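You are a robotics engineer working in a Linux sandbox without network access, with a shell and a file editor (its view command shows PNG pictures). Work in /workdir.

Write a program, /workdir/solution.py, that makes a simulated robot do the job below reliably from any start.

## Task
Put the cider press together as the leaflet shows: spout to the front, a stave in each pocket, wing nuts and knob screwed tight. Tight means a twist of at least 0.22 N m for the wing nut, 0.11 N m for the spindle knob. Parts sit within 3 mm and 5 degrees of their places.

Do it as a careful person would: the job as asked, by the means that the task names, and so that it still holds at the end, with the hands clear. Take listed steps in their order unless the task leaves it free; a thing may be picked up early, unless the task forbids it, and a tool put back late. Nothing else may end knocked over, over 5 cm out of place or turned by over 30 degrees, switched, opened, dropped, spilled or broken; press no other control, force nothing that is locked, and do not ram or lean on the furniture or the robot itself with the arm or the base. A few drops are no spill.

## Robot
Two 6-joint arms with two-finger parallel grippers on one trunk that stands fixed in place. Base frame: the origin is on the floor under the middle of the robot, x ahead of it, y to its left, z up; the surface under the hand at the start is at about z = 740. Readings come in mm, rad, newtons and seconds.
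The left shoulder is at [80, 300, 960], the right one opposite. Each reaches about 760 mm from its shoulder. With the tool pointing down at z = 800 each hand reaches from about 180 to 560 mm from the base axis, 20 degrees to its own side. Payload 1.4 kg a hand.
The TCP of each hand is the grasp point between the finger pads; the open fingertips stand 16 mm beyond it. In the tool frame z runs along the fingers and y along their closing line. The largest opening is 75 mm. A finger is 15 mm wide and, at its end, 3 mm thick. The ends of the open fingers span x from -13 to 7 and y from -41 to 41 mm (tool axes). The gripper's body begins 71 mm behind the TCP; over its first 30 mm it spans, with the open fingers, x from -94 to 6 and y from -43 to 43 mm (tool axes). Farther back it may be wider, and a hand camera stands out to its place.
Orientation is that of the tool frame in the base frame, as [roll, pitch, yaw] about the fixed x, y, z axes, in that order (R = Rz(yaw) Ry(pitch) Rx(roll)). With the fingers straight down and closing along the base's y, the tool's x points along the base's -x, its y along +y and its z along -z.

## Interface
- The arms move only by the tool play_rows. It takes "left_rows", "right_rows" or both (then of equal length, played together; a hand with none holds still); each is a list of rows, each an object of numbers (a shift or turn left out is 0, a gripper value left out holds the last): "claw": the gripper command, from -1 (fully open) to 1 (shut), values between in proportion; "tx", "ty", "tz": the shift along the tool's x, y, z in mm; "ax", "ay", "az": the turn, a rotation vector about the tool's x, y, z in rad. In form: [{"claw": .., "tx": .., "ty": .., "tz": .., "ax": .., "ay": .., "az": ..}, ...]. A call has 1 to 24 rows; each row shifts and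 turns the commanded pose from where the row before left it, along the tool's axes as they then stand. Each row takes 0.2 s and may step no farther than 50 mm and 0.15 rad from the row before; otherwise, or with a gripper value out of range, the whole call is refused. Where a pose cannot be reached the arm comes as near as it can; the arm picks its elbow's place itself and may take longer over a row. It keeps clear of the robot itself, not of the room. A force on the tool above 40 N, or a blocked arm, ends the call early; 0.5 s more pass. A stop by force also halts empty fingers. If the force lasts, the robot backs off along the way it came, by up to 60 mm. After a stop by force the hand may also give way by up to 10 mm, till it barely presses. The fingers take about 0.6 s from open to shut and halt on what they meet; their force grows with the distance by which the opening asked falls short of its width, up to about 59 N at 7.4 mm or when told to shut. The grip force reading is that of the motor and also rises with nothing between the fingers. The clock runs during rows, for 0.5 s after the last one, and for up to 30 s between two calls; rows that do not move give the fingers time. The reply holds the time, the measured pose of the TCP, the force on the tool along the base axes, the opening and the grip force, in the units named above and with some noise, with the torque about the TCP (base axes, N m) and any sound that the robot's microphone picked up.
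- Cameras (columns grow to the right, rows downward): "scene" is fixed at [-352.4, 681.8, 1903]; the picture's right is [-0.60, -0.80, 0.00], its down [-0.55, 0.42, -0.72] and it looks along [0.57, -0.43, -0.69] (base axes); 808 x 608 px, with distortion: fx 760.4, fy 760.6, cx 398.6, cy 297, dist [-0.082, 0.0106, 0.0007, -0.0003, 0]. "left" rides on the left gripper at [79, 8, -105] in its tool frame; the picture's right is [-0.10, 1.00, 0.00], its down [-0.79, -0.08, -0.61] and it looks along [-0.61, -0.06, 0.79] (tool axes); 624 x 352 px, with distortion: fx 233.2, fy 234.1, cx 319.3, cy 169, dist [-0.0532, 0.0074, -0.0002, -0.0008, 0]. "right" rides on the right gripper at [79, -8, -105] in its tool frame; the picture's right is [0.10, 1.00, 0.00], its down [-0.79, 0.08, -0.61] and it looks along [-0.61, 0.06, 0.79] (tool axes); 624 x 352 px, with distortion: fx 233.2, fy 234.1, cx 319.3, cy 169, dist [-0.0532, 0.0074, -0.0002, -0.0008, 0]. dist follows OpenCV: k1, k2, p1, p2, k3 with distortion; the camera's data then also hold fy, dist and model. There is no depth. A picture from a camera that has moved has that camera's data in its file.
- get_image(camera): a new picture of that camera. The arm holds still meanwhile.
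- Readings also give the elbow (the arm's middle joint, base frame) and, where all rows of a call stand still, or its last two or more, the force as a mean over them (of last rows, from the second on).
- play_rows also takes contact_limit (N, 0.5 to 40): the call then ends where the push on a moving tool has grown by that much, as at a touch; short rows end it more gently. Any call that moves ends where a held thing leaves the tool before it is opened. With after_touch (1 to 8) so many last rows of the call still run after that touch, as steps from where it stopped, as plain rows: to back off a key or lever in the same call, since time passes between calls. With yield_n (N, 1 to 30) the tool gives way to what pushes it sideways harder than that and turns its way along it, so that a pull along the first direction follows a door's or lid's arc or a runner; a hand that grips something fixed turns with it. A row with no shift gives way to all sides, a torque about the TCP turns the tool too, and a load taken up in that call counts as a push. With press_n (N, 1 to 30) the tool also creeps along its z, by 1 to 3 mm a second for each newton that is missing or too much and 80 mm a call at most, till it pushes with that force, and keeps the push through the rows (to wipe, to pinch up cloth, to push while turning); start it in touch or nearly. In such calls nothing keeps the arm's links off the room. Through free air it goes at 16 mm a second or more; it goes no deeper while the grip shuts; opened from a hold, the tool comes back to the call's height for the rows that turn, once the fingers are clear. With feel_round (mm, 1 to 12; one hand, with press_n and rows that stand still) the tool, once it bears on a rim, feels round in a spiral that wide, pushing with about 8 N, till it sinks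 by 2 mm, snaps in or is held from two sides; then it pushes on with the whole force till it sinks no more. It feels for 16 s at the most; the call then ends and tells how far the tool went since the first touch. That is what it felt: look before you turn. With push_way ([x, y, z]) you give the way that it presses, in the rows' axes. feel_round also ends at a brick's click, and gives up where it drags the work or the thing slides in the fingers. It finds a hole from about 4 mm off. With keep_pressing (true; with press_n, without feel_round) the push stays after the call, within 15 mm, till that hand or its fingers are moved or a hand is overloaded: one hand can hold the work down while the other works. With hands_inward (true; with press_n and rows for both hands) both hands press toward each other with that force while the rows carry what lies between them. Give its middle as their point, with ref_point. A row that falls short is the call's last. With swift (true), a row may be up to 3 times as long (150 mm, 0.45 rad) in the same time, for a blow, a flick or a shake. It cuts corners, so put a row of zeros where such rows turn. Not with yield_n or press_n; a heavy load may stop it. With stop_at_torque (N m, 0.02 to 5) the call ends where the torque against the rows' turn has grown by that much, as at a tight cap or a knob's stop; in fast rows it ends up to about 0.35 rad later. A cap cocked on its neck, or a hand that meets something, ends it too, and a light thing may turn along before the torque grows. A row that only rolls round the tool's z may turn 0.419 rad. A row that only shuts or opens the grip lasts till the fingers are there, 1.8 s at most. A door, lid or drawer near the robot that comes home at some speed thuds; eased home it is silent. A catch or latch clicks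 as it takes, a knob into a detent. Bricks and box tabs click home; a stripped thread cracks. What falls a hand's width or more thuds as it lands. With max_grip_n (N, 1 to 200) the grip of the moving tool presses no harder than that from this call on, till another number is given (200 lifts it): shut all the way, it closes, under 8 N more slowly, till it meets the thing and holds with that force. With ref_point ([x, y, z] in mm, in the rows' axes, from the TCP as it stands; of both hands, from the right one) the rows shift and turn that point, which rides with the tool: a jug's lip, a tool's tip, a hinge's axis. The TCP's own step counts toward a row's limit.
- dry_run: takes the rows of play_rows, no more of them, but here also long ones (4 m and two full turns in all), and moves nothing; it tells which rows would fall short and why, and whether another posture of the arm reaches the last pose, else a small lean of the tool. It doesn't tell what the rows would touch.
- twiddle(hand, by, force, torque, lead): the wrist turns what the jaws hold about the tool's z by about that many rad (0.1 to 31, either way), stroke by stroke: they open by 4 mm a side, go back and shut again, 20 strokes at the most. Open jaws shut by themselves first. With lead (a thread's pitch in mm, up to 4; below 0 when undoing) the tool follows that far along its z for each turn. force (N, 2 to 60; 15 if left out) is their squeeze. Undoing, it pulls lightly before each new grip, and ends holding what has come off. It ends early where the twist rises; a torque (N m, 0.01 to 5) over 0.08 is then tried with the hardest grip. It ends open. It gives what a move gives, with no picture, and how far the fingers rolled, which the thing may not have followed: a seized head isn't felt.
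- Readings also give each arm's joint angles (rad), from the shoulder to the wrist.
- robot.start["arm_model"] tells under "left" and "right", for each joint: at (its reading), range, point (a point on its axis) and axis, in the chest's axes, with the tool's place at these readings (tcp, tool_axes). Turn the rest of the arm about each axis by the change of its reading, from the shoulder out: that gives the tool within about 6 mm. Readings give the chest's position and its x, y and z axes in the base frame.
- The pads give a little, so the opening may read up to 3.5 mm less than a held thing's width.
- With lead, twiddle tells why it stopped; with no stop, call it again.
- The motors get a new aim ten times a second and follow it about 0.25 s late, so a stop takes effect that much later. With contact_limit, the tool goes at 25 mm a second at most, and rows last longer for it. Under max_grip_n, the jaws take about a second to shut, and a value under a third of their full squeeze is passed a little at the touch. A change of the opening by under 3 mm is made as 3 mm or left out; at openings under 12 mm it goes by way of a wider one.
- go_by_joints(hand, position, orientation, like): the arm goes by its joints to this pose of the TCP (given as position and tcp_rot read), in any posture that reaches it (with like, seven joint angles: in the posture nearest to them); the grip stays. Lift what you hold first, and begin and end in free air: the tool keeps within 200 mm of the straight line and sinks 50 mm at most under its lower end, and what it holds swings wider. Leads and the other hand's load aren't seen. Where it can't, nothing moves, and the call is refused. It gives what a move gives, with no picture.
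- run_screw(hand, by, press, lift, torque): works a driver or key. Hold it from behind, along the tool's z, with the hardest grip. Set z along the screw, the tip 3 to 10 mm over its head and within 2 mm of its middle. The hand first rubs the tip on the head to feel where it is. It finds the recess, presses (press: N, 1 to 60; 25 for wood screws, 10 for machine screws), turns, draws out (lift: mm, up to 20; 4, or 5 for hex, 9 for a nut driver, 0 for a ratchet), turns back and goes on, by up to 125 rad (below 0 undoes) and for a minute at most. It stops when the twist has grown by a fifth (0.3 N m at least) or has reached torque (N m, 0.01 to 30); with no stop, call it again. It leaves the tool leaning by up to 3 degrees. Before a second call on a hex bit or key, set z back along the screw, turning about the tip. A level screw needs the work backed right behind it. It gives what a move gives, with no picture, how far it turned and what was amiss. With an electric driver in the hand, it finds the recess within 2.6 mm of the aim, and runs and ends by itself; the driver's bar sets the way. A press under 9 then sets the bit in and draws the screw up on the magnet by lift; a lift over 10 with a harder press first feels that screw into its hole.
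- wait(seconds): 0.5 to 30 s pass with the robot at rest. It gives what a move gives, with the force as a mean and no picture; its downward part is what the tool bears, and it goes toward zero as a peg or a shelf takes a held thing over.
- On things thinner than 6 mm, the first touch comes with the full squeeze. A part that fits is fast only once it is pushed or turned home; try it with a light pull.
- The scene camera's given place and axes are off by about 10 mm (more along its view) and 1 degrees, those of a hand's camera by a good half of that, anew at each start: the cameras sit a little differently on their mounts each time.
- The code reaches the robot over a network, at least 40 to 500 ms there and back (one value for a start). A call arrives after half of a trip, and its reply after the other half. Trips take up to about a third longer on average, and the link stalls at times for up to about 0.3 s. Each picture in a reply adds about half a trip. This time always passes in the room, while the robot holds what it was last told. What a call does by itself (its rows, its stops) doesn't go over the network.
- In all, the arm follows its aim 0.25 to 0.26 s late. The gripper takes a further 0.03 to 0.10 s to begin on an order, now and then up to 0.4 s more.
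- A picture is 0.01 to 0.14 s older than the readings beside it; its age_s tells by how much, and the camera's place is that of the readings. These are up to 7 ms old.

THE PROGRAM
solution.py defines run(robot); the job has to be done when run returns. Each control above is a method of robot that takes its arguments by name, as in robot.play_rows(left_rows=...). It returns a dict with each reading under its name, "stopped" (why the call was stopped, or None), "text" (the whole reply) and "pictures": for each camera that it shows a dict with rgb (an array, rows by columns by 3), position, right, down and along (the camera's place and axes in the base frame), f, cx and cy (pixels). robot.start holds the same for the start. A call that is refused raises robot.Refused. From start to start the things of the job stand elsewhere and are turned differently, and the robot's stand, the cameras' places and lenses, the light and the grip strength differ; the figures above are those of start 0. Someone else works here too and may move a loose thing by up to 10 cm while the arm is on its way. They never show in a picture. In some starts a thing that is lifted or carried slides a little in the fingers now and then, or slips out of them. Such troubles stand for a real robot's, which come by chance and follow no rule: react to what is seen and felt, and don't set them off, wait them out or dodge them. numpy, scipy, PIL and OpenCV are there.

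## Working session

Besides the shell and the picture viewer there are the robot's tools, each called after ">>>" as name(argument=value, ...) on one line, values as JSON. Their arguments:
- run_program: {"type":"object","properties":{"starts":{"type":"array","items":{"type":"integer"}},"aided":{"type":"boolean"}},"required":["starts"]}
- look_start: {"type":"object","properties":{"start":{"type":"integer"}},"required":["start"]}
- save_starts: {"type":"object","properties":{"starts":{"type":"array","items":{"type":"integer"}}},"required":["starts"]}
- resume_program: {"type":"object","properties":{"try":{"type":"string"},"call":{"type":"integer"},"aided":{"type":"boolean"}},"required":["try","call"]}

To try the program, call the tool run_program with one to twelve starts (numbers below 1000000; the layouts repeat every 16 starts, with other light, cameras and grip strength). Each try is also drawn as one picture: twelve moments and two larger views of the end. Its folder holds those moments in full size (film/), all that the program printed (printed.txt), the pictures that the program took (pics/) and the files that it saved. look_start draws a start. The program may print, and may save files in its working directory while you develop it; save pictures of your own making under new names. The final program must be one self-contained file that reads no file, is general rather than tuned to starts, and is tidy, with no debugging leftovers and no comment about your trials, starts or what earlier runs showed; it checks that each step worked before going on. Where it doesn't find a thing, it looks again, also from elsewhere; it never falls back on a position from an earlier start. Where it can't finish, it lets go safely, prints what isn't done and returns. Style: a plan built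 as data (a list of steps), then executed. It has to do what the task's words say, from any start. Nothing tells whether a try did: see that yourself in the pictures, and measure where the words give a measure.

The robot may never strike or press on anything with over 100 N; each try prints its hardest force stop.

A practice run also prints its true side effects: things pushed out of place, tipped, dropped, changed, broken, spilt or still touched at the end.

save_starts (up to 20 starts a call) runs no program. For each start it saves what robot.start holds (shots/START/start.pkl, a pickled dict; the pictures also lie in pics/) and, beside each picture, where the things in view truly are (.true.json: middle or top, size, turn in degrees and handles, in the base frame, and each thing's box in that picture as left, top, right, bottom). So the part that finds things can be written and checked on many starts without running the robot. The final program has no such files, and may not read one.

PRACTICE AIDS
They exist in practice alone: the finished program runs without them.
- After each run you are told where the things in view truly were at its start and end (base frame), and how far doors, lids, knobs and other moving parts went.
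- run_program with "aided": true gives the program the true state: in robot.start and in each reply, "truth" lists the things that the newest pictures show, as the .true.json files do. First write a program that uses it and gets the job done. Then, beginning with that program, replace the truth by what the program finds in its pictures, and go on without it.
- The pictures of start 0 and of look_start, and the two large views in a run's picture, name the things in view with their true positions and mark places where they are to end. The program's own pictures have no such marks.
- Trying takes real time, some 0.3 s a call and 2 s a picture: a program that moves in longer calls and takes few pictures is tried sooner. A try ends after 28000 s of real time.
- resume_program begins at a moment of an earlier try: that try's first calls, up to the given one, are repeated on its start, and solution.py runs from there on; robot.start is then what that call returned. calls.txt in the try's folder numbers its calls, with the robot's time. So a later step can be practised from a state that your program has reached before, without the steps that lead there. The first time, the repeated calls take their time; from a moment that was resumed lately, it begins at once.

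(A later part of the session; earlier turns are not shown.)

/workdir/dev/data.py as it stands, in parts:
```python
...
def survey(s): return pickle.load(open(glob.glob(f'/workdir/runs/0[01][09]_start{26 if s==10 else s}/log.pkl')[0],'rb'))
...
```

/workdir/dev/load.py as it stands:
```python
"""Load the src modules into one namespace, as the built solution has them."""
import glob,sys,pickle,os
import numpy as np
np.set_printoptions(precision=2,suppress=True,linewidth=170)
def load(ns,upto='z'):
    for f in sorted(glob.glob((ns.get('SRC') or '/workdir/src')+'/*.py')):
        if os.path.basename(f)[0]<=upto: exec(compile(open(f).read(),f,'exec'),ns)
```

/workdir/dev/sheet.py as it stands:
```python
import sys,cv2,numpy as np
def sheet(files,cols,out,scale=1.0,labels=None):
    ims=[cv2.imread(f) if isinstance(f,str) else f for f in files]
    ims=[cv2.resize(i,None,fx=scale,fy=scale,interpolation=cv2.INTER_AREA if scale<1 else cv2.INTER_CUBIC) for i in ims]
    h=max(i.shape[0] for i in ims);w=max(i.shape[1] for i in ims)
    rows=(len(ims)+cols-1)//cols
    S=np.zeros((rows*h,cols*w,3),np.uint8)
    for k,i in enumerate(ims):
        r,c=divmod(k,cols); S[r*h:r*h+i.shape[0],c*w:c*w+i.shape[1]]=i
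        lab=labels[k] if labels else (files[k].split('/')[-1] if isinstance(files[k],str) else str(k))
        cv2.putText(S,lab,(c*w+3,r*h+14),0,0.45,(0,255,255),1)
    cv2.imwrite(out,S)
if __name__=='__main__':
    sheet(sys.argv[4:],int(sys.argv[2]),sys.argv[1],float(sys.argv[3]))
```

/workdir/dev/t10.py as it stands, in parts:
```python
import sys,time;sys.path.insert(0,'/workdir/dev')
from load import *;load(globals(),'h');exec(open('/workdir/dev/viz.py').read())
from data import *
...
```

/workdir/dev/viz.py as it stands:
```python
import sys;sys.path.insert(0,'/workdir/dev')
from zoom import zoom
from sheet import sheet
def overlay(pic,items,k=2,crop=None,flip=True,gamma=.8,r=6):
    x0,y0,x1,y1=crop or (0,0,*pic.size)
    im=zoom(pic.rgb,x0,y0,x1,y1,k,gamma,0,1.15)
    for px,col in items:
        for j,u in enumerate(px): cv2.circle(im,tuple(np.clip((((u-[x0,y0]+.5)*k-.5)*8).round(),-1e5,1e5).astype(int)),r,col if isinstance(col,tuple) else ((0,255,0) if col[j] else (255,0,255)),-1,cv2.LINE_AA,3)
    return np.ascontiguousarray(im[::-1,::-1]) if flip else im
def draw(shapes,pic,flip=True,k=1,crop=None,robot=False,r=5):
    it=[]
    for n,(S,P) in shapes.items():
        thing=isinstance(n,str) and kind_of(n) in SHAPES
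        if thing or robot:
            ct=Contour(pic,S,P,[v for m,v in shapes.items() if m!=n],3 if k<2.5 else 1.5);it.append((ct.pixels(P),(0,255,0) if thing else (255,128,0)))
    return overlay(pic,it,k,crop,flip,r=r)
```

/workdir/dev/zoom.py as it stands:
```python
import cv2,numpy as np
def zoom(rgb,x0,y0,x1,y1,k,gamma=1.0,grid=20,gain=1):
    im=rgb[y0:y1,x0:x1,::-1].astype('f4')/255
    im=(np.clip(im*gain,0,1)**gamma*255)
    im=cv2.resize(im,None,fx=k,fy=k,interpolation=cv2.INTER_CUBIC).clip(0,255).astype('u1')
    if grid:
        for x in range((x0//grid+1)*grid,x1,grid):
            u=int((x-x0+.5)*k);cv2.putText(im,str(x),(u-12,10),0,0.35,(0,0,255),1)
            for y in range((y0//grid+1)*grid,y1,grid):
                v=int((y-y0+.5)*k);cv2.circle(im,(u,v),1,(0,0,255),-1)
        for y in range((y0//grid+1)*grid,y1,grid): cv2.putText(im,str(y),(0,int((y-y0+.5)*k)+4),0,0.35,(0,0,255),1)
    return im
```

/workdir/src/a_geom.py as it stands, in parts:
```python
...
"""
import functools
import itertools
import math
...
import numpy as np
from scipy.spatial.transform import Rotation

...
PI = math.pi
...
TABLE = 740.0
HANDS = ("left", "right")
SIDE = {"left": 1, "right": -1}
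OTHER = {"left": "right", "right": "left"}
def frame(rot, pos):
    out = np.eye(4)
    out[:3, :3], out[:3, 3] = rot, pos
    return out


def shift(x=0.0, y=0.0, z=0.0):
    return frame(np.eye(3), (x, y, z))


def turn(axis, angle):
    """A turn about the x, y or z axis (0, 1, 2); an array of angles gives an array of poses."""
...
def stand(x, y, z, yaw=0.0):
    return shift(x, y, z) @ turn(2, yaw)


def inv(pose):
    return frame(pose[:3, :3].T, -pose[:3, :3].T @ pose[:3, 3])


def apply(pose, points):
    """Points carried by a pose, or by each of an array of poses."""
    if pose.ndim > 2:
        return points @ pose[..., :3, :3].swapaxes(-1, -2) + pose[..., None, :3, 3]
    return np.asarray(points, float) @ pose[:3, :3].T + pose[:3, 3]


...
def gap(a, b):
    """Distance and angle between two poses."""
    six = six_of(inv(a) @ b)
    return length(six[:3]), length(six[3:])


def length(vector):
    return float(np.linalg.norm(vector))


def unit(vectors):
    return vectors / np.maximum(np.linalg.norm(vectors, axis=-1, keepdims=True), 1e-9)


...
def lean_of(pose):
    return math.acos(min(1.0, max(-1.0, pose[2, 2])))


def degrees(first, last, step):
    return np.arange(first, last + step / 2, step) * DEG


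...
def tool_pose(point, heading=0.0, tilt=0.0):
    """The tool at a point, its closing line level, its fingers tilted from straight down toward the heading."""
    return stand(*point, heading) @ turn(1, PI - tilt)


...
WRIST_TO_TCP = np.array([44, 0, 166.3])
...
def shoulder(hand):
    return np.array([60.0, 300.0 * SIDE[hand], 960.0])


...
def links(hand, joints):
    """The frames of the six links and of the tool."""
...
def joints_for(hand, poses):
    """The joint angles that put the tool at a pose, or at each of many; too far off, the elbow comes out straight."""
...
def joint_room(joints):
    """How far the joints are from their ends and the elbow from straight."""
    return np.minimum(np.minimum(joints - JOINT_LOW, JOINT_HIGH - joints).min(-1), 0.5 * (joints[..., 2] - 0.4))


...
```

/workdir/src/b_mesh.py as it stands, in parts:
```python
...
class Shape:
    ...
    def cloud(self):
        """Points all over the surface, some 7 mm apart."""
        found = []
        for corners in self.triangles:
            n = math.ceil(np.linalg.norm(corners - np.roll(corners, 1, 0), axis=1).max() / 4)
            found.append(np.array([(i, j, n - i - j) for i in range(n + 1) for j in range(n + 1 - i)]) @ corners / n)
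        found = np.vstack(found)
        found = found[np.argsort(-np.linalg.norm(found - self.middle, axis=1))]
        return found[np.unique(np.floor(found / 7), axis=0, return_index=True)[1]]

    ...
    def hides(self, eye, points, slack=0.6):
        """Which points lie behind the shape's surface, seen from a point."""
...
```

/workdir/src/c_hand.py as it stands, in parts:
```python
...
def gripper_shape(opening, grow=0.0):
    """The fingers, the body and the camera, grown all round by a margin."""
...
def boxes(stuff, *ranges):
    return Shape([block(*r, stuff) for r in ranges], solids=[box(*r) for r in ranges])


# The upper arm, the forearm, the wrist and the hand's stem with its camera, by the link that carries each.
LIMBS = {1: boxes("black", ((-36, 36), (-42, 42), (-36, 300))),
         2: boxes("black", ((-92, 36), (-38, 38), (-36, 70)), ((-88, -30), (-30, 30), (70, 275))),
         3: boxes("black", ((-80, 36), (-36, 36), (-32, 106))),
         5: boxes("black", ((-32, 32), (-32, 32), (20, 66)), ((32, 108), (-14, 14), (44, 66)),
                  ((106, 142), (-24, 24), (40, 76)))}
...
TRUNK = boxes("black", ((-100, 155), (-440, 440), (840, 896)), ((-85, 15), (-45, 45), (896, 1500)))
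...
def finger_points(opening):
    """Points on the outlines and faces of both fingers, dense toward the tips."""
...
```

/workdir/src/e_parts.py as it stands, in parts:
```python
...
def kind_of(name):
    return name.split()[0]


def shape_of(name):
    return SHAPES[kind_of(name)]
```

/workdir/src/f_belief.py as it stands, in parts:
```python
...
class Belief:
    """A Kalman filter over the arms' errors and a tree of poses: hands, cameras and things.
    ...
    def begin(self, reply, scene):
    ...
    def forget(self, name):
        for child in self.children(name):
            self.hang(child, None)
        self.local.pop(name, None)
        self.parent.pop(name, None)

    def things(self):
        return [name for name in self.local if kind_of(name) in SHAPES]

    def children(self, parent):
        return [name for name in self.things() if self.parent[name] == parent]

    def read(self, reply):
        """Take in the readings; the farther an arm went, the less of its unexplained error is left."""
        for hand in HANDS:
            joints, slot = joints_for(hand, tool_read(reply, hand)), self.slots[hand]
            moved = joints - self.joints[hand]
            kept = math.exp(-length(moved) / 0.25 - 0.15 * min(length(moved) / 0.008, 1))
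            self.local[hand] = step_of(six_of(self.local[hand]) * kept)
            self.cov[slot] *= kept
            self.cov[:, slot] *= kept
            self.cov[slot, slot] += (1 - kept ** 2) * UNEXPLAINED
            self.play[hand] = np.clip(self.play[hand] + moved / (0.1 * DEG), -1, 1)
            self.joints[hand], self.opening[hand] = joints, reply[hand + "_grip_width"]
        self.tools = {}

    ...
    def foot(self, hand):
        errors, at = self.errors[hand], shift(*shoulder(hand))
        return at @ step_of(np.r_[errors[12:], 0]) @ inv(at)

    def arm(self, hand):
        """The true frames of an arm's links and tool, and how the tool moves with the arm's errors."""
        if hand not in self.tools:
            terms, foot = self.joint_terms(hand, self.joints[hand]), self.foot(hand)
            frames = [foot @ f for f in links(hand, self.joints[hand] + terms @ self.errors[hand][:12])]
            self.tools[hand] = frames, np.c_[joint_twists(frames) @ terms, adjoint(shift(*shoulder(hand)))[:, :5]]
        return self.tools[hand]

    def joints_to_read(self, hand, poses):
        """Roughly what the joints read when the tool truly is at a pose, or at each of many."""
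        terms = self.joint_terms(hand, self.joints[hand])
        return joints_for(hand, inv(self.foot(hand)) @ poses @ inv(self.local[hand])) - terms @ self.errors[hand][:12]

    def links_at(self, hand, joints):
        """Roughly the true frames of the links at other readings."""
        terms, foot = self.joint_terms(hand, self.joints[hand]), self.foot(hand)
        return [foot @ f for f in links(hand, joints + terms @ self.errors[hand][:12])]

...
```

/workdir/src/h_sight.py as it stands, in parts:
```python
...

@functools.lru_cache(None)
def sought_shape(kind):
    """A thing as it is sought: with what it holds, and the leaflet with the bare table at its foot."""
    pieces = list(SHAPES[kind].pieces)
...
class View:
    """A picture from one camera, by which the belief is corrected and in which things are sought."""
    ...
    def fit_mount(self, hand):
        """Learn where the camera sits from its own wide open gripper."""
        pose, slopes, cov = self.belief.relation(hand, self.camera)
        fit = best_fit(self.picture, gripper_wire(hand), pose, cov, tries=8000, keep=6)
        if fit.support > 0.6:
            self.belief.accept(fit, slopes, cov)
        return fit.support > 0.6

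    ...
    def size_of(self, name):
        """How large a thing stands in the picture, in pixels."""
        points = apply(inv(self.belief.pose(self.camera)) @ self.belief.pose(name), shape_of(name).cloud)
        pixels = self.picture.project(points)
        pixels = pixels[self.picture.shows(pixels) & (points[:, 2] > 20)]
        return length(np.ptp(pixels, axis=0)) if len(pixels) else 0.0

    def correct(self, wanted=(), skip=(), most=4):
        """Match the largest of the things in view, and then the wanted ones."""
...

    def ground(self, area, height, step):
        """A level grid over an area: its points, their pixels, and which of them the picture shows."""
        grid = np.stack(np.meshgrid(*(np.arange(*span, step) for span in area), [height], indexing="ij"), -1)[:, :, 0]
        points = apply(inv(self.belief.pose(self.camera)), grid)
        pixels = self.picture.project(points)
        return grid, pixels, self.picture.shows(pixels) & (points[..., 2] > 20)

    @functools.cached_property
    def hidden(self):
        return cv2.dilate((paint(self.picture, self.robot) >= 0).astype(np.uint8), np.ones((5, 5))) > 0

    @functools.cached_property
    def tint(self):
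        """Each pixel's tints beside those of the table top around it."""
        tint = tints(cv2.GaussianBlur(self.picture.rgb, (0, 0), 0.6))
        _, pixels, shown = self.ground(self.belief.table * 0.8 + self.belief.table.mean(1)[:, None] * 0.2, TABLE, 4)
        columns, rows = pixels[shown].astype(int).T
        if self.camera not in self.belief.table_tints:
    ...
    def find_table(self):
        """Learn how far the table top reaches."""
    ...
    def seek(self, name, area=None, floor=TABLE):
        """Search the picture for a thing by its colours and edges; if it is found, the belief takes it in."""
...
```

```bash
cd /workdir; python - <<'E'
s=open('src/a_geom.py').read()
s=s.replace("import functools\n","import collections\nimport functools\n").replace("from scipy.spatial.transform","from scipy.sparse.csgraph import dijkstra\nfrom scipy.spatial.transform")
s=s.replace('''def inv(pose):
    return frame(pose[:3, :3].T, -pose[:3, :3].T @ pose[:3, 3])
''','''def moved(poses, by):
    """Poses shifted along the base's axes."""
    out = np.array(poses)
    out[..., :3, 3] += by
    return out


def inv(pose):
    return frame(pose[:3, :3].T, -pose[:3, :3].T @ pose[:3, 3])
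''')
s=s.replace('HANDS = ("left", "right")','UP = np.array([0, 0, 1.0])\nHANDS = ("left", "right")')
open('src/a_geom.py','w').write(s)
s=open('src/b_mesh.py').read()
s=s.replace('''    @functools.cached_property
    def cloud(self):
        """Points all over the surface, some 7 mm apart."""''','''    @functools.lru_cache(None)
    def cloud(self, spacing=7):
        """Points all over the surface."""''').replace(".max() / 4)",".max() / spacing * 2)").replace("np.floor(found / 7)","np.floor(found / spacing)")
open('src/b_mesh.py','w').write(s)
s=open('src/h_sight.py').read()
s=s.replace("shape_of(name).cloud)","shape_of(name).cloud())")
open('src/h_sight.py','w').write(s)
s=open('src/f_belief.py').read()
s=s.replace("            moved = joints - self.joints[hand]\n            kept = math.exp(-length(moved) / 0.25 - 0.15 * min(length(moved) / 0.008, 1))","            went = joints - self.joints[hand]\n            kept = math.exp(-length(went) / 0.25 - 0.15 * min(length(went) / 0.008, 1))").replace("+ moved / (0.1","+ went / (0.1")
open('src/f_belief.py','w').write(s)
E
cat > src/i_grips.py <<'E'
# ---------------------------------------------------------------- grips and room

# The tool's pose in a thing's frame, the thing's width there, the opening before and after, and a rating.
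Grip = collections.namedtuple("Grip", "pose width opening cost")
PAD = np.array([-2.0, 0.0, 8.0])
ALONG, ACROSS, ALL_ROUND = (0, PI), (PI / 2, -PI / 2), degrees(0, 345, 15)
FAR = 40.0


def pinches(point, headings, width, spare, cost=0.0, most_tilt=75, back=0.0, poses=(np.eye(4),)):
    """Grips with the pads on a point, or that far back from it, at every tilt about the closing line."""
    return [Grip(pose @ tool_pose(point, heading, tilt) @ shift(*-PAD - back * UP), width, width + spare,
                 cost + abs(tilt - 0.3))
            for pose in poses for heading in headings for tilt in degrees(-20, most_tilt, 5)]


def hand_points(opening):
    """Points on the fingers and the gripper's body, for one opening or many, and the room each point needs."""
    fingers, body = finger_points(0.0), GRIPPER_BODY.cloud(13)
    points = np.r_[fingers, body]
    apart = np.r_[np.sign(np.arange(len(fingers)) // 2 % 2 - 0.5), np.zeros(len(body))][:, None] * (0, 0.5, 0)
    return points + np.asarray(opening)[..., None, None] * apart, np.interp(points[:, 2], (-62, -10), (5, 0.5))


@functools.lru_cache(None)
def grips_on(kind):
    """Every way to hold a kind of thing that keeps the rest of the hand off it."""
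    rim, quarters = turn(2, ALL_ROUND), turn(2, degrees(0, 270, 90))
    grips = {
        "pan": lambda: pinches((78.5, 0, 15), ACROSS, 3, 11, 0, 55, poses=turn(2, degrees(0, 350, 10))),
        "stave": lambda: (pinches((0, 0, 87), ACROSS, 10, 12) + pinches((0, 0, 88), ALONG, 32, 9, 1)
                          + pinches((0, 0, 97), ALONG, 32, 6, 2.5)),
        "hoop": lambda: pinches((60.2, 0, 17), ACROSS, 13.7, 9, 0, 60, poses=rim),
        "plate": lambda: pinches((0, 0, 88), ALL_ROUND, 29.6, 14),
        "yoke": lambda: (pinches((0, 0, 33), ACROSS, 33.6, 14) + pinches((0, 0, 55), degrees(30, 330, 60), 26.8, 12, 1.5)
                         + pinches((0, 0, 89), ALONG, 9.6, 14, 3, 110)
                         + pinches((0, 0, 0), ALONG, 25.5, 14, 3, 45,
                                   poses=[shift(x, y, 31) @ turn(1, x / 5 * PI / 2) @ turn(2, PI / 2)
                                          for x in (-5, 5) for y in (-32, 32)])),
        "washer": lambda: pinches((0, 0, 1), ALL_ROUND, 25, 9, back=4),
        "nut": lambda: (pinches((0, 0, 12), ALONG, 18.8, 10) + pinches((0, 0, 17), ACROSS, 45, 12, 1.5, 110, 3.5)),
        "wheel": lambda: (pinches((28, 0, 7), ALONG, 7, 11, back=4, poses=quarters)
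                          + pinches((48, 0, 7), ACROSS, 11.5, 11, 1, back=4, poses=turn(2, degrees(15, 345, 30)))),
        "knob": lambda: pinches((0, 0, 12), ALL_ROUND, 26, 12)}[kind]()
    kept = []
    for grip in grips:
        (shut, _), (wide, need) = hand_points(grip.width), hand_points(grip.opening)
        stem = LIMBS[5].cloud(13) - WRIST_TO_TCP
        if min((SHAPES[kind].distances(apply(grip.pose, points)) - room).min()
               for points, room in ((shut, -3.5), (wide, need), (stem, 6))) > 0:
            kept.append(grip)
    return kept


def way_out(tools):
    """The direction in which open fingers leave a thing: backward and up, square to the closing line."""
    closing = tools[..., :3, 1]
    return unit(UP - closing * closing[..., 2:] - tools[..., :3, 2])


class Room:
    """What one arm has to keep clear of: the furniture, the things, the robot itself."""

    def __init__(self, belief, hand, without=(), other_arm=True, more=()):
        self.belief, self.hand = belief, hand
        (front, back), (right, left) = belief.table
        furniture = [((front - 25, back), (right, left + 25), (TABLE - 100, TABLE)),
                     ((back, back + 200), (right, left), (TABLE, 2000)), ((0, back), (right - 200, right), (TABLE, 2000))]
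        items = [(boxes("table", ranges), np.eye(4)) for ranges in furniture] + [(TRUNK, np.eye(4)), *more]
        items += [(shape_of(name), belief.pose(name)) for name in belief.things()
                  if name not in without and belief.parent[name] != hand]
        if other_arm:
            items += arm_shapes(belief.arm(OTHER[hand])[0], belief.opening[OTHER[hand]])
        self.items = []
        for shape, pose in items:
            corners = apply(pose, shape.points)
            self.items.append((shape, inv(pose), corners.min(0) - FAR, corners.max(0) + FAR))

    def distances(self, points):
        """How far each point is from everything, up to FAR."""
        flat = points.reshape(-1, 3)
        out, (x, y, z) = np.full(len(flat), FAR), np.ascontiguousarray(flat.T)
        for shape, back, low, high in self.items:
            near = np.flatnonzero((z < high[2]) & (y > low[1]) & (y < high[1]) & (x > low[0]) & (x < high[0])
                                  & (z > low[2]))
            if len(near):
                out[near] = np.minimum(out[near], shape.distances(apply(back, flat[near])))
        return out.reshape(points.shape[:-1])

    def clearance(self, tools, opening, held=None):
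        """The room left round the arm, and round the points of a held thing, with the tool at each pose."""
        frames = self.belief.links_at(self.hand, self.belief.joints_to_read(self.hand, tools))
        points, need = hand_points(opening)
        parts = [(apply(tools, points), need), (apply(tools, LIMBS[5].cloud(13) - WRIST_TO_TCP), 4),
                 (apply(frames[3], LIMBS[3].cloud(22)), 10), (apply(frames[2], LIMBS[2].cloud(28)), 12)]
        if held is not None:
            parts.append((apply(tools, held), 2))
        return np.min([(self.distances(points) - need).min(-1) for points, need in parts], 0)


def arm_shapes(frames, opening):
    return [(gripper_shape(round(opening), 2.0), frames[-1])] + [(shape, frames[link]) for link, shape in LIMBS.items()]
E
python - <<'E'
s=open('/workdir/src/c_hand.py').read()
s=s.replace("# The upper arm, the forearm",'GRIPPER_BODY = boxes("black", ((-94, 7), (-44, 44), (-101, -62)))\n# The upper arm, the forearm')
open('/workdir/src/c_hand.py','w').write(s)
E
cat > src/j_plan.py <<'E'
# ---------------------------------------------------------------- planning transfers

# Where a thing is let go: on what, its pose there, the height from which it comes straight down to that pose,
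# how far it then still falls, how far it must be turnable in the grip, a rating, and whether that is its seat.
Place = collections.namedtuple("Place", "parent pose rise drop twist cost final", defaults=(0.0, 0.0, 0.0, False))
Transfer = collections.namedtuple("Transfer", "hand grip place cost")
LEAST_ROOM = 0.05
BACK_OFF = 50.0
REGRASP_COST = 9.0
# How things may be set down on the table on their way, besides upright.
LYING = {"nut": shift(0, 5, 9.4) @ turn(0, PI / 2), "yoke": shift(-31, 0, 17) @ turn(1, PI / 2),
         "stave": shift(-50, 0, 5) @ turn(1, PI / 2)}


def table_places(belief, name):
    """Free places on the table where a thing can be set down and taken anew."""
    shape, room = shape_of(name), Room(belief, "left", [name], False)
    (front, back), (right, left) = belief.table
    rests = [np.eye(4)] if kind_of(name) != "stave" else []
    if kind_of(name) in LYING and lean_of(belief.pose(name)) > 0.7:
        rests.append(LYING[kind_of(name)])
    spots = np.array([(x, y, TABLE) for x in np.arange(front + 60, min(back - 60, 700), 35)
                      for y in np.arange(max(right + 80, -520), min(left - 80, 520), 35)])
    room.items = room.items[4:]
    free = room.distances(spots[:, None] + [(r * math.cos(a), r * math.sin(a), 10) for a in degrees(0, 330, 30)
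                                            for r in (0, 0.5 * shape.radius, 0.6 * shape.radius + 30)]).min(1)
    worth = np.where(free > 5, free - 0.1 * np.abs(spots[:, 0] - 380), -np.inf)
    places = []
    for _ in range(12):
        spot = spots[worth.argmax()]
        worth[np.linalg.norm(spots - spot, axis=1) < 110] = -np.inf
        for rest, yaw in itertools.product(rests, degrees(0, 340, 20)):
            pose = stand(*spot, yaw) @ rest
            points = apply(pose, shape.cloud(12))
            clear = room.distances(points).min()
            if clear > 15 and points[:, 0].min() > front + 15:
                far = length(spot - belief.pose(name)[:3, 3])
                places.append(Place(None, pose, 25.0, cost=(FAR - clear) / 12 + far / 400))
    return places


class Transfers:
    """The search for a hand and a grip that take a thing to one of its places, by way of others if need be."""

    def __init__(self, belief, name, goals, rise, more=(), barred=()):
        self.belief, self.name, self.goals = belief, name, list(goals)
        self.grips = list(grips_on(kind_of(name)))
        self.rooms = [Room(belief, hand, [name], False, more) for hand in HANDS]
        self.places, self.barred = [Place(None, belief.pose(name), rise)], barred

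    def stations(self, places, grips):
        """The tool's poses at places with grips (arrays that broadcast): shut on the thing, and open."""
        rise, twist = (np.array([getattr(p, field) for p in places.flat]).reshape(places.shape)
                       for field in ("rise", "twist"))
        poses = np.array([(self.belief.pose(p.parent) @ p.pose) for p in places.flat]).reshape(places.shape + (4, 4))
        tools = poses @ grips
        shut = [tools, moved(tools, rise[..., None] * UP), moved(tools, rise[..., None] * UP / 2)]
        if twist.any():
            tools = poses @ turn(2, -twist) @ grips
            shut.append(tools)
        return poses, shut, [moved(tools, far * way_out(tools)) for far in (BACK_OFF, 0, 10, 25)]

    def rough_costs(self, places):
        """The cost of each hand and grip at each place, from reach alone."""
        grips, costs = np.array([g.pose for g in self.grips]), []
        for place in places:
            _, shut, wide = self.stations(as_array([place]), grips)
            tools = np.array(shut[:2] + shut[3:] + wide[:1])
            camera = apply(shut[0], np.array([(98.0, 0, -90)]))[:, 0]
            low = (camera[:, 2] < TABLE) & (camera[:, 0] > self.belief.table[0, 0])
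            room = np.array([joint_room(self.belief.joints_to_read(hand, tools)).min(0) for hand in HANDS])
            costs.append(np.where((room > LEAST_ROOM) & ~low, 4 * np.maximum(1 - room / 0.3, 0) ** 2 + place.cost
                                  + [g.cost / 2 for g in self.grips], np.inf).ravel())
        return np.array(costs).reshape(len(places), 2 * len(grips))

    def clearances(self, rows, columns):
        """The room that a hand and grip (by column) have at a place (by row), coming and going."""
        out = np.zeros(len(rows))
        for side, room in enumerate(self.rooms):
            own = np.flatnonzero(columns // len(self.grips) == side)
            if len(own):
                grips = [self.grips[k % len(self.grips)] for k in columns[own]]
                poses, shut, wide = self.stations(as_array(self.places)[rows[own]], np.array([g.pose for g in grips]))
                width, opening = np.array([(g.width, g.opening) for g in grips]).T
                points, need = hand_points(opening)
                near = apply(np.linalg.inv(poses) @ np.array(wide[2:]), points)
                past = shape_of(self.name).distances(near.reshape(-1, 3)).reshape(near.shape[:-1]) - need
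                out[own] = np.min([room.clearance(np.array(shut), width).min(0), 3 * past.min((0, 2)),
                                   room.clearance(np.array(wide), opening).min(0)], 0)
        return out

    def search(self, vias=(), direct=True):
        """The first transfer of the cheapest chain, or None.  Room is checked only where a chain would need it."""
        holder = self.belief.parent[self.name]
        if holder in HANDS:
            width = self.belief.opening[holder]
            spare = min(g.opening - g.width for g in self.grips if abs(g.width - width) < 6 or g is self.grips[0])
            self.grips.append(Grip(inv(self.belief.local[self.name]), width, width + spare, 0.0))
        self.places = self.places[:1] + self.goals + list(vias)
        costs = self.rough_costs(self.places)
        checked, goals, rest = np.isinf(costs), slice(1, 1 + len(self.goals)), slice(1 + len(self.goals), None)
        if holder in HANDS:
            costs[0], checked[0] = np.inf, True
            costs[0, (HANDS.index(holder) + 1) * len(self.grips) - 1] = 0
        for hand, pose in self.barred:
            near = [gap(pose, g.pose) < (12, 0) and gap(pose, g.pose)[1] < 0.15 for g in self.grips]
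            costs[0].reshape(2, -1)[HANDS.index(hand), near] += 5
        for _ in range(60):
            before, after, through = [costs[0]], [costs[goals].min(0)], np.full(costs.shape, np.inf)
            come, go = [], []
            for _ in range(2 if len(vias) else 0):
                come.append((costs[rest] + before[-1]).min(1, keepdims=True) + REGRASP_COST)
                go.append((costs[rest] + after[-1]).min(1, keepdims=True) + REGRASP_COST)
                before.append((costs[rest] + come[-1]).min(0))
                after.append((costs[rest] + go[-1]).min(0))
            legs = range(0 if direct else 1, len(before))
            count = min(legs, key=lambda n: (costs[0] + after[n]).min())
            through[0], through[goals] = costs[0] + after[count], costs[goals] + before[count]
            for n in range(count):
                through[rest] = np.minimum(through[rest], costs[rest] + np.minimum(
                    before[n] + go[count - 1 - n], come[n] + after[count - 1 - n]))
            best = through[0].min()
            if np.isinf(best):
                return None
            column = through[0].argmin()
            onward = costs[rest, column] + go[count - 1][:, 0] if count else costs[goals, column]
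            chain = [(0, column), ((rest if count else goals).start + onward.argmin(), column)]
            for n in range(count, 0, -1):
                later = (costs[chain[-1][0]] + after[n - 1]).argmin()
                onward = costs[rest, later] + go[n - 2][:, 0] if n > 1 else costs[goals, later]
                chain += [(chain[-1][0], later), ((rest if n > 1 else goals).start + onward.argmin(), later)]
            if all(checked[entry] for entry in chain):
                side, k = divmod(column, len(self.grips))
                return Transfer(HANDS[side], self.grips[k], self.places[chain[1][0]], best)
            through[checked] = np.inf
            picks = set(chain)
            for part in (slice(0, 1), goals, rest):
                flat = through[part].ravel()
                picks |= {(part.start + k // costs.shape[1], k % costs.shape[1])
                          for k in np.argsort(flat)[:40] if np.isfinite(flat[k])}
            rows, columns = np.array([entry for entry in picks if not checked[entry]]).T
            clear = self.clearances(rows, columns)
            costs[rows, columns] += np.where(clear > 0, 4 / (1 + clear) + 1.5 * np.maximum(1 - clear / 10, 0), np.inf)
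            checked[rows, columns] = True
        return None


def as_array(items):
    out = np.empty(len(items), object)
    for k, item in enumerate(items):
        out[k] = item
    return out
E
cat > dev/t17.py <<'E'
import sys,time;sys.path.insert(0,'/workdir/dev')
from load import *;load(globals(),'j')
from data import *
ORDER=('leaflet','pan','wheel','base','rack','plate','hoop','yoke','cradle','rest','nut 1','nut 2','knob')
cv2.setNumThreads(1)
for s in map(int,sys.argv[1:]):
    L=survey(s);st=L[0]['r'];B=Belief();B.begin(st,st['pictures']['scene'])
    for h in HANDS: View(B,h,st['pictures'][h]).fit_mount(h)
    for e in L[1:]+L[1:2]:
        B.read(e['r']);v=View(B,e['cam'],e['pic'])
        v.correct(most=20)
        if e['cam']=='scene':v.find_table()
        for n in ORDER:
            if n not in B.things():v.seek(n)
    print(s,B.table.round().ravel(),B.pose('base')[:2,3].round(),[n for n in ORDER if n not in B.things()],[(n,B.pose(n)[2].round(2)) for n in ('yoke',)],flush=True)
    pickle.dump(B.__dict__,open(f'/workdir/dev/beliefs/{s}.pkl','wb'))
E
mkdir -p dev/beliefs; (python dev/t17.py 0 1 2 3 4 5 6 7 > /tmp/o1 & python dev/t17.py 8 9 10 11 12 13 14 15 >/tmp/o2; wait); cat /tmp/o1 /tmp/o2
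```

```text
0 [ 240.  950. -680.  700.] [445.  -1.] [] [('yoke', array([ -0.  ,   0.14,   0.99, 740.73]))]
1 [ 240.  950. -680.  700.] [443.  -0.] [] [('yoke', array([ -1.  ,  -0.  ,  -0.  , 756.46]))]
2 [ 290. 1000. -630.  750.] [494.  51.] [] [('yoke', array([  0.  ,  -0.01,   1.  , 749.17]))]
3 [ 240.  950. -680.  700.] [446.  -1.] [] [('yoke', array([ -0.01,   0.  ,   1.  , 739.78]))]
4 [ 340. 1050. -740.  650.] [545. -51.] [] [('yoke', array([ -0.06,   0.17,   0.98, 744.23]))]
5 [ 390. 1100. -590.  790.] [595.  97.] [] [('yoke', array([ -0.01,   0.1 ,   1.  , 741.06]))]
6 [ 290. 1000. -580.  800.] [495. 103.] [] [('yoke', array([ -0.98,  -0.13,   0.12, 770.46]))]
7 [ 240.  950. -530.  860.] [441. 155.] [] [('yoke', array([  0.02,   0.07,   1.  , 740.72]))]
8 [ 290. 1000. -590.  800.] [495.  98.] [] [('yoke', array([ -0.01,   0.  ,   1.  , 739.84]))]
9 [ 330. 1040. -680.  700.] [539.   1.] [] [('yoke', array([  0.  ,   0.03,   1.  , 745.66]))]
10 [ 240.  950. -680.  710.] [444.  -2.] [] [('yoke', array([ -0.  ,   0.  ,   1.  , 739.98]))]
11 [ 240.  950. -680.  700.] [443.  -0.] [] [('yoke', array([  0.16,   0.14,   0.98, 741.49]))]
12 [ 290. 1000. -630.  750.] [494.  52.] [] [('yoke', array([  0.  ,   0.  ,   1.  , 739.83]))]
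13 [ 340. 1050. -620.  760.] [543.  57.] [] [('yoke', array([  0.01,   0.04,   1.  , 746.29]))]
14 [ 240.  960. -530.  850.] [449. 146.] [] [('yoke', array([  0.01,   0.03,   1.  , 746.12]))]
15 [ 290. 1000. -680.  710.] [494.   0.] [] [('yoke', array([ -1.  ,  -0.  ,   0.01, 755.96]))]
```

```bash
cd /workdir; cat > src/k_paths.py <<'E'
# ---------------------------------------------------------------- planning paths and views

REST = {hand: np.array([12 * SIDE[hand], -22, 100, 70, 0, 0]) * DEG for hand in HANDS}
PATH_ROOM = 18.0


def held_points(belief, hand):
    held = [apply(belief.local[name], shape_of(name).cloud(10)) for name in belief.children(hand)]
    return held[0] if held else None


def joint_line(hand, start, end, step):
    """Joint angles from one posture to another, so close that no piece of the hand moves farther than the step."""
    ends = apply(links(hand, np.linspace(start, end, 7))[-1], np.array([(0, 0, 60.0), (150, 0, -100), (-150, 0, -100)]))
    count = np.linalg.norm(np.diff(ends, axis=0), axis=2).max() * 6 / step
    return np.linspace(start, end, max(math.ceil(count), 1) + 1)


def find_path(belief, hand, goal, opening, other_arm=True):
    """Postures (as read) through which the arm gets to a goal posture with room to spare, or None."""
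    room, held, start = Room(belief, hand, (), other_arm), held_points(belief, hand), belief.joints[hand]

    def tools_at(joints):
        return belief.links_at(hand, joints)[-1] @ belief.local[hand]

    ends = tools_at(np.array([start, goal]))
    tight = room.clearance(ends, opening, held)
    if tight[1] < -1.5:
        return None

    def free(joints):
        tools = tools_at(joints)
        away = np.linalg.norm(tools[:, None, :3, 3] - ends[:, :3, 3], axis=2)
        need = np.minimum((np.minimum(tight, 6) - 2 + 0.12 * away).min(1), PATH_ROOM)
        return room.clearance(tools, opening, held) > need

    nodes = [REST[hand]]
    for joints, tool in zip((start, goal), ends):
        near = [moved(tool, far * way) for far in (45, 100, 170) for way in (UP, way_out(tool), -tool[:3, 2])]
        near = belief.joints_to_read(hand, np.array(near)) + joints - belief.joints_to_read(hand, tool)
        tucked = [np.r_[q[0], REST[hand][1:4] * part + q[1:4] * (1 - part), q[4:]]
                  for q in (joints, near[3]) for part in (0.35, 0.7, 1)]
        nodes += [*near, *tucked]
    random = np.random.default_rng(0)
    for extra in (0, 60):
        pool = np.array(nodes)
        pool = np.r_[pool, pool[random.integers(len(pool), size=extra)] + random.normal(0, 0.25, (extra, 6))]
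        pool = pool[joint_room(pool) > 0.02]
        pool = np.r_[[start, goal], pool[free(pool)]]
        lengths = np.linalg.norm((pool[:, None] - pool) * (1, 1, 0.8, 0.5, 0.4, 0.25), axis=2) + 0.05
        good = set()
        for _ in range(150):
            far, before = dijkstra(lengths, False, 0, True)
            if np.isinf(far[1]):
                break
            chain = [1]
            while chain[-1]:
                chain.append(before[chain[-1]])
            for a, b in zip(chain, chain[1:]):
                if (a, b) not in good and not free(joint_line(hand, pool[a], pool[b], 14)).all():
                    lengths[a, b] = lengths[b, a] = np.inf
                    break
                good.add((a, b))
            else:
                return pool[chain[::-1]]
    return None


def view_worth(camera, points, blockers, unlike):
    """How well a camera sees the points: from near, from the side, and not as another camera does."""
    seen = apply(inv(camera), points)
    shown = (np.abs(seen[:, :2]) < seen[:, 2:] * (1.1, 0.65)).all(1)
    for shape, pose in blockers:
        back = inv(pose)
        shown[shown] = ~shape.hides(apply(back, camera[:3, 3]), apply(back, points[shown]))
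    sight = points.mean(0) - camera[:3, 3]
    askew = 1.0 if unlike is None else 0.35 + length(np.cross(unit(sight * (1, 1, 0)), unit(unlike * (1, 1, 0))))
    return shown.mean() * 200 / length(sight) * askew * (0.6 + length(unit(sight)[:2]))


def find_views(belief, hand, points, unlike=None, keep_off=()):
    """Postures from which a hand's camera sees some points, the best first; None stands for staying put."""
    middle, mount = points.mean(0), belief.local[hand + " camera"]
    room = Room(belief, hand, (), True, keep_off)
    tools = []
    for heading, tilt, far, aside in itertools.product(degrees(-120, 120, 20), degrees(-30, 75, 15), (190, 250, 330),
                                                       (-0.5, 0, 0.5)):
        tool = tool_pose((0, 0, 0), heading, tilt)
        tools.append(moved(tool, middle - apply(tool @ mount, far * unit(np.array([aside, -0.33, 1])))))
    tools = np.array(tools)
    tools = tools[joint_room(belief.joints_to_read(hand, tools)) > 0.1]
    hopes = np.array([view_worth(tool @ mount, middle[None], (), unlike) for tool in tools])
    tools = tools[np.argsort(-hopes * np.random.default_rng(0).uniform(0.6, 1, len(hopes)))[:260]]
    tools = np.r_[[belief.pose(hand)], tools]
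    clear = room.clearance(tools, FULL_OPENING) > PATH_ROOM + 4
    blockers = [(shape_of(name), belief.pose(name)) for name in belief.things()
                if length(belief.pose(name)[:3, 3] - middle) < shape_of(name).radius + 200]
    blockers += arm_shapes(belief.arm(OTHER[hand])[0], belief.opening[OTHER[hand]])
    rated = []
    for k in np.flatnonzero(clear)[:45]:
        worth = view_worth(tools[k] @ mount, points, blockers + [(gripper_shape(round(FULL_OPENING), 2.0), tools[k])], unlike)
        rated.append((worth * (1 if k else 1.25), belief.joints_to_read(hand, tools[k]) if k else None))
    return [joints for worth, joints in sorted(rated, key=lambda item: -item[0]) if worth > 0]
E
cat > src/m_steps.py <<'E'
# ---------------------------------------------------------------- the plan

# A step puts a thing on another: the seats it may take, the yaws it may have there, how far above its seat it first
# meets what it goes onto or into, how far above the seat it may be let go, and the twist it must take (N m).
Step = collections.namedtuple("Step", "name on seats yaws entry drops torque", defaults=((0,), 0.0))
YOKE_SEAT = 157.6
POCKETS = [turn(2, angle) @ shift(56, 0, 3.2) for angle in POCKET_ANGLES]
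POSTS = [shift(0, side * POST_Y, YOKE_SEAT + 43.6) for side in (1, -1)]

PLAN = [
    Step("pan", "base", [shift(z=BASE_TOP)], [0], 179.2),
    *(Step("stave", "pan", POCKETS, ALONG, 17.8, (0, 4, 8)) for _ in POCKETS),
    Step("hoop", "pan", [shift(z=85.8)], ALL_ROUND, 17.4, (8, 11)),
    Step("plate", "pan", [shift(z=21)], ALL_ROUND, 85.2),
    Step("yoke", "base", [shift(z=YOKE_SEAT)], ALONG, 40),
    *(Step("washer", "base", POSTS, ALL_ROUND, 14.5, (5, 7)) for _ in POSTS),
    *(Step("nut", "base", [post @ shift(z=1.9) for post in POSTS], ALL_ROUND, 12.6, (9,), 0.22) for _ in POSTS),
    Step("wheel", "yoke", [shift(z=78.5)], degrees(0, 270, 90), 23.9),
    Step("knob", "yoke", [shift(z=91.5)], ALL_ROUND, 10.9, (8,), 0.11)]
HOVER = 9.0


def seat_places(step, seats):
    return [Place(step.on, seat @ stand(0, 0, drop, yaw), step.entry - drop + HOVER, drop, 0.8 * (step.torque > 0),
                  (drop - step.drops[0]) / 4, True) for seat in seats for yaw in step.yaws for drop in step.drops]
E
cat > dev/t18.py <<'E'
import sys,time;sys.path.insert(0,'/workdir/dev')
from load import *;load(globals(),'m')
cv2.setNumThreads(1)
def belief(s):
    B=Belief();B.__dict__.update(pickle.load(open(f'/workdir/dev/beliefs/{s}.pkl','rb')));return B
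def desc(B,n,t):
    T=B.pose(n)@t.grip.pose;P=B.pose(t.place.parent)@t.place.pose@t.grip.pose
    ti=lambda T:round(math.degrees(math.acos(min(1,-T[2,2]))))
    return f"{t.hand[0]}w{t.grip.width:.0f}t{ti(T)}/{ti(P)}c{t.cost:.0f}"+(f"d{t.place.drop}" if t.place.drop and 'stave' in n else '')+('' if t.place.final else '>')
def do(B,n,goals,direct=True):
    out=''
    for leg in range(4):
        rise=28 if 'stave' in n else 20
        t=Transfers(B,n,goals,rise).search() if direct else None
        if t is None or t.cost>14: t=Transfers(B,n,goals,rise).search(table_places(B,n),direct) or t
        if t is None: return out+'FAIL',None
        out+=desc(B,n,t);B.parent[n]=t.place.parent;B.local[n]=t.place.pose@shift(z=-t.place.drop)
        if t.place.final or not direct:return out,t
    return out+'LOOP',None
if __name__=='__main__':
  for s in map(int,sys.argv[1:]):
    B=belief(s);t0=time.time();out=f'{s}:';free={};done=[]
    pan=apply(B.pose('base')@shift(z=30),SHAPES['pan'].cloud())
    if SHAPES['yoke'].distances(apply(inv(B.pose('yoke')),pan)).min()<15:
        out+=' aside '+do(B,'yoke',seat_places(PLAN[12],PLAN[12].seats),False)[0]
    for st in PLAN:
        seats=free.setdefault(st.name,list(st.seats))
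        n=sorted([n for n in B.things() if kind_of(n)==st.name and n not in done],key=lambda n:B.pose(n)[0,3])[0]
        use=seats
        if st.name=='stave':
            if len(seats)==9:
                c=[]
                for k,p in enumerate(POCKETS):
                    t=Transfers(B,n,seat_places(st,[p]),28,[(SHAPES['stave'],B.pose('pan')@q) for q in POCKETS if q is not p]).search();c.append(t.cost if t else 99)
                seats[:]=[POCKETS[k] for k in np.argsort(c)[::-1]];out+=' '+str(np.round(c).astype(int))
            use=seats[:1]
        o,t=do(B,n,seat_places(st,use));out+=f' {n[:2] if st.name!="stave" else ""} '+o;done.append(n)
        if t is None:B.parent[n]=st.on;B.local[n]=use[0]
        seats.pop(int(np.argmin([length(p[:3,3]-B.local[n][:3,3]) for p in seats])))
    print(out,'%.0fs'%(time.time()-t0),flush=True)
E
(timeout 550 python dev/t18.py 0 > /tmp/o1 2>&1 & timeout 550 python dev/t18.py 5 >/tmp/o2 2>&1; wait); cat /tmp/o1 /tmp/o2
```

```text
0: pa rw3t25/25c4 [99 99 99  4  4  2 99 99 99]  lw32t25/25c2  FAIL  FAIL  lw32t30/30c2  FAIL  lw10t30/30c3  lw32t15/15c2  lw10t36/35c3  lw10t20/20c1 ho FAIL pl lw30t25/25c1 yo lw27t61/65c4 wa lw25t20/20c6 wa rw25t25/25c6 nu lw19t20/20c5 nu rw19t20/20c5 wh rw7t30/30c7 kn rw26t40/40c4 40s
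5: aside FAIL pa FAIL [99 99 99  3 99  3  3 99 99]  lw32t40/40c7  lw10t70/70c3  lw32t20/20c2  lw32t55/55c6  lw10t65/65c6d8  FAIL  lw10t40/40c1  lw10t35/35c4  lw10t25/25c2 ho lw14t45/45c9 pl FAIL yo FAIL wa lw25t35/35c7 wa lw25t45/45c9 nu lw45t40/40c3 nu rw45t1/95c6 wh FAIL kn rw26t45/45c21>lw26t55/55c4 22s
```

```bash
cd /workdir; cat >> dev/viz.py <<'E'
def why(B,n,goals,rise=20,more=(),top=3):
    T=Transfers(B,n,goals,rise,more);T.places=T.places[:1]+T.goals;C=T.rough_costs(T.places);G=len(T.grips)
    print(n,'grips',G,'reach start',np.isfinite(C[0]).reshape(2,-1).sum(1),'goal',np.isfinite(C[1:]).any(0).reshape(2,-1).sum(1),'both',(np.isfinite(C[0])&np.isfinite(C[1:]).any(0)).reshape(2,-1).sum(1))
    for lab,rows in (('start',[0]),('goal',range(1,len(C)))):
        e=np.array([(r,c) for r in rows for c in np.flatnonzero(np.isfinite(C[r]))])
        if not len(e):continue
        e=e[np.random.default_rng(0).permutation(len(e))[:900]];cl=np.concatenate([T.clearances(*x.T) for x in np.array_split(e,10) if len(x)])
        tilts=sorted({round(math.degrees(math.acos(min(1,-(B.pose(T.places[r].parent)@T.places[r].pose@T.grips[c%G].pose)[2,2]))))*(1 if c<G else -1) for (r,c),x in zip(e,cl) if x>0})
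        print(' ',lab,'ok',(cl>0).sum(),'of',len(cl),'tilts',tilts[:2],tilts[-2:])
        for k in np.argsort(-cl)[:top if not tilts else 1]:
            r,c=e[k];g=T.grips[c%G];room=T.rooms[c//G];poses,shut,wide=T.stations(as_array([T.places[r]]),g.pose[None]);res=[]
            for nm,tools,o in (('shut',shut,g.width),('wide',wide,g.opening)):
                for j,tool in enumerate(tools):
                    pts,need=hand_points(o);pts=np.r_[pts,LIMBS[5].cloud(13)-WRIST_TO_TCP];need=np.r_[need,np.full(len(pts)-len(need),4)];W=apply(tool[0],pts);d=room.distances(W)-need;i=d.argmin();res.append((round(d[i],1),nm,j,pts[i].round().tolist(),(W[i]-B.pose('base')[:3,3]).round().tolist()))
            print('    %.1f'%cl[k],HANDS[c//G],'w',g.width,'toolz',shut[0][0][:3,2].round(2),'drop',T.places[r].drop,min(res))
E
cat > dev/t19.py <<'E'
import sys;sys.path.insert(0,'/workdir/dev')
from t18 import *;exec(open('/workdir/dev/viz.py').read())
def put(B,n,st,k=0):B.parent[n]=st.on;B.local[n]=st.seats[k]
B=belief(5);why(B,'yoke',seat_places(PLAN[12],PLAN[12].seats));print(len(table_places(B,'yoke')))
B=belief(0);put(B,'pan',PLAN[0])
for k in (0,2):why(B,'stave 1',seat_places(PLAN[1],POCKETS[k:k+1]),28,[(SHAPES['stave'],B.pose('pan')@q) for q in POCKETS if q is not POCKETS[k]])
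for k in range(9):put(B,STAVES[k],PLAN[1],k)
why(B,'hoop',seat_places(PLAN[10],PLAN[10].seats))
B=belief(5);put(B,'pan',PLAN[0]);Y=B.local['yoke'];B.forget('yoke')
for k in range(9):put(B,STAVES[k],PLAN[1],k)
put(B,'hoop',PLAN[10]);why(B,'plate',seat_places(PLAN[11],PLAN[11].seats));put(B,'yoke',PLAN[12]);why(B,'wheel',seat_places(PLAN[17],PLAN[17].seats))
E
python dev/t19.py
```

```text
yoke grips 292 reach start [0 0] goal [150 104] both [0 0]
  goal ok 254 of 254 tilts [-110, -105] [100, 105]
    18.9 left w 9.6 toolz [ 0.77 -0.   -0.64] drop 0 (np.float64(35.0), 'shut', 0, [-93.0, -5.0, -62.0], [5.0, -5.0, 361.0])
46
stave 1 grips 120 reach start [61 26] goal [70 68] both [20 26]
  start ok 71 of 87 tilts [-75, -70] [35, 40]
    12.0 right w 32 toolz [ 0.09  0.9  -0.42] drop 0.0 (np.float64(20.4), 'shut', 2, [-4.0, 16.0, 16.0], [-169.0, 210.0, 106.0])
  goal ok 54 of 414 tilts [-50, -45] [45, 50]
    8.0 left w 10 toolz [ 0.   -0.42 -0.91] drop 8 (np.float64(8.0), 'shut', 0, [6.0, -5.0, -7.0], [51.0, 14.0, 133.0])
stave 1 grips 120 reach start [61 26] goal [110  66] both [56 26]
  start ok 71 of 87 tilts [-75, -70] [35, 40]
    12.0 right w 32 toolz [ 0.09  0.9  -0.42] drop 0.0 (np.float64(20.4), 'shut', 2, [-4.0, 16.0, 16.0], [-169.0, 210.0, 106.0])
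  goal ok 0 of 558 tilts [] []
    -0.1 left w 32 toolz [-0.02 -0.09 -1.  ] drop 8 (np.float64(-0.1), 'wide', 1, [-6.0, 22.0, 14.0], [30.0, 47.0, 127.0])
    -0.1 left w 32 toolz [-0.02 -0.09 -1.  ] drop 8 (np.float64(-0.1), 'wide', 1, [-6.0, 22.0, 14.0], [30.0, 47.0, 127.0])
    -0.4 left w 32 toolz [-0.03 -0.17 -0.98] drop 8 (np.float64(-0.4), 'wide', 1, [-6.0, -22.0, 14.0], [-13.0, 54.0, 127.0])
hoop grips 720 reach start [195   0] goal [720 720] both [195   0]
  start ok 165 of 195 tilts [0, 5] [40, 45]
    8.4 left w 13.7 toolz [ 0. -0. -1.] drop 0.0 (np.float64(8.4), 'shut', 0, [-4.0, 9.0, 16.0], [98.0, 224.0, 9.0])
  goal ok 259 of 900 tilts [-55, -50] [50, 55]
    2.1 left w 13.7 toolz [-0. -0. -1.] drop 11 (np.float64(2.1), 'shut', 0, [-4.0, 7.0, 16.0], [-52.0, 12.0, 131.0])
plate grips 480 reach start [0 0] goal [216  96] both [0 0]
  goal ok 701 of 900 tilts [-75, -70] [70, 75]
    18.9 left w 29.6 toolz [ 0.68  0.18 -0.71] drop 0 (np.float64(19.2), 'wide', 1, [6.0, 32.0, -20.0], [-33.0, 25.0, 148.0])
wheel grips 248 reach start [0 0] goal [52  0] both [0 0]
  goal ok 52 of 52 tilts [40, 45] [50, 55]
    11.8 left w 11.5 toolz [ 0.62  0.17 -0.77] drop 0 (np.float64(22.5), 'wide', 1, [3.0, -14.0, 13.0], [-12.0, 32.0, 239.0])
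```

```bash
cd /workdir; cat > dev/t20.py <<'E'
import sys;sys.path.insert(0,'/workdir/dev')
from t18 import *
def spare(B,h,T):
    T=inv(B.foot(h))@T
    x,y,z=np.moveaxis(T[...,:3,3]-T[...,:3,:3]@WRIST_TO_TCP-shoulder(h),-1,0);rot=turn(2,-np.arctan2(y,x))@T
    p=(np.arctan2(rot[...,0,2],rot[...,2,2])+.5)%(2*PI)-.5;q=joints_for(h,T);q[...,2]=1
    return np.where(joint_room(q)>0.03,264+FOREARM-np.hypot(np.hypot(x,y)-20-74.05*np.sin(p),z-74.05*np.cos(p)),-999)
for s in range(16):
    B=belief(s);out=f'{s}:'
    for n in ('plate','hoop','yoke','wheel','knob','pan'):
        T=B.pose(n)@np.array([g.pose for g in grips_on(n)]);ok=apply(T,LIMBS[5].points-WRIST_TO_TCP)[...,2].min(1)>TABLE+4
        m=max(spare(B,h,T[ok]).max() for h in HANDS)
        if m<45:out+=f' {n} {B.pose(n)[:2,3].round()} {m:.0f}'
    print(out)
E
python dev/t20.py
```

```text
0:
1: yoke [643.  -3.] -78
2:
3:
4: hoop [767. 157.] -27
5: plate [802. 489.] -5 hoop [747. 323.] 7 yoke [749. 181.] -9 wheel [ 732. -150.] -11 knob [ 702. -325.] 27
6:
7:
8: yoke [712. 158.] 42
9:
10:
11:
12: yoke [712. -22.] 6
13:
14:
15:
```

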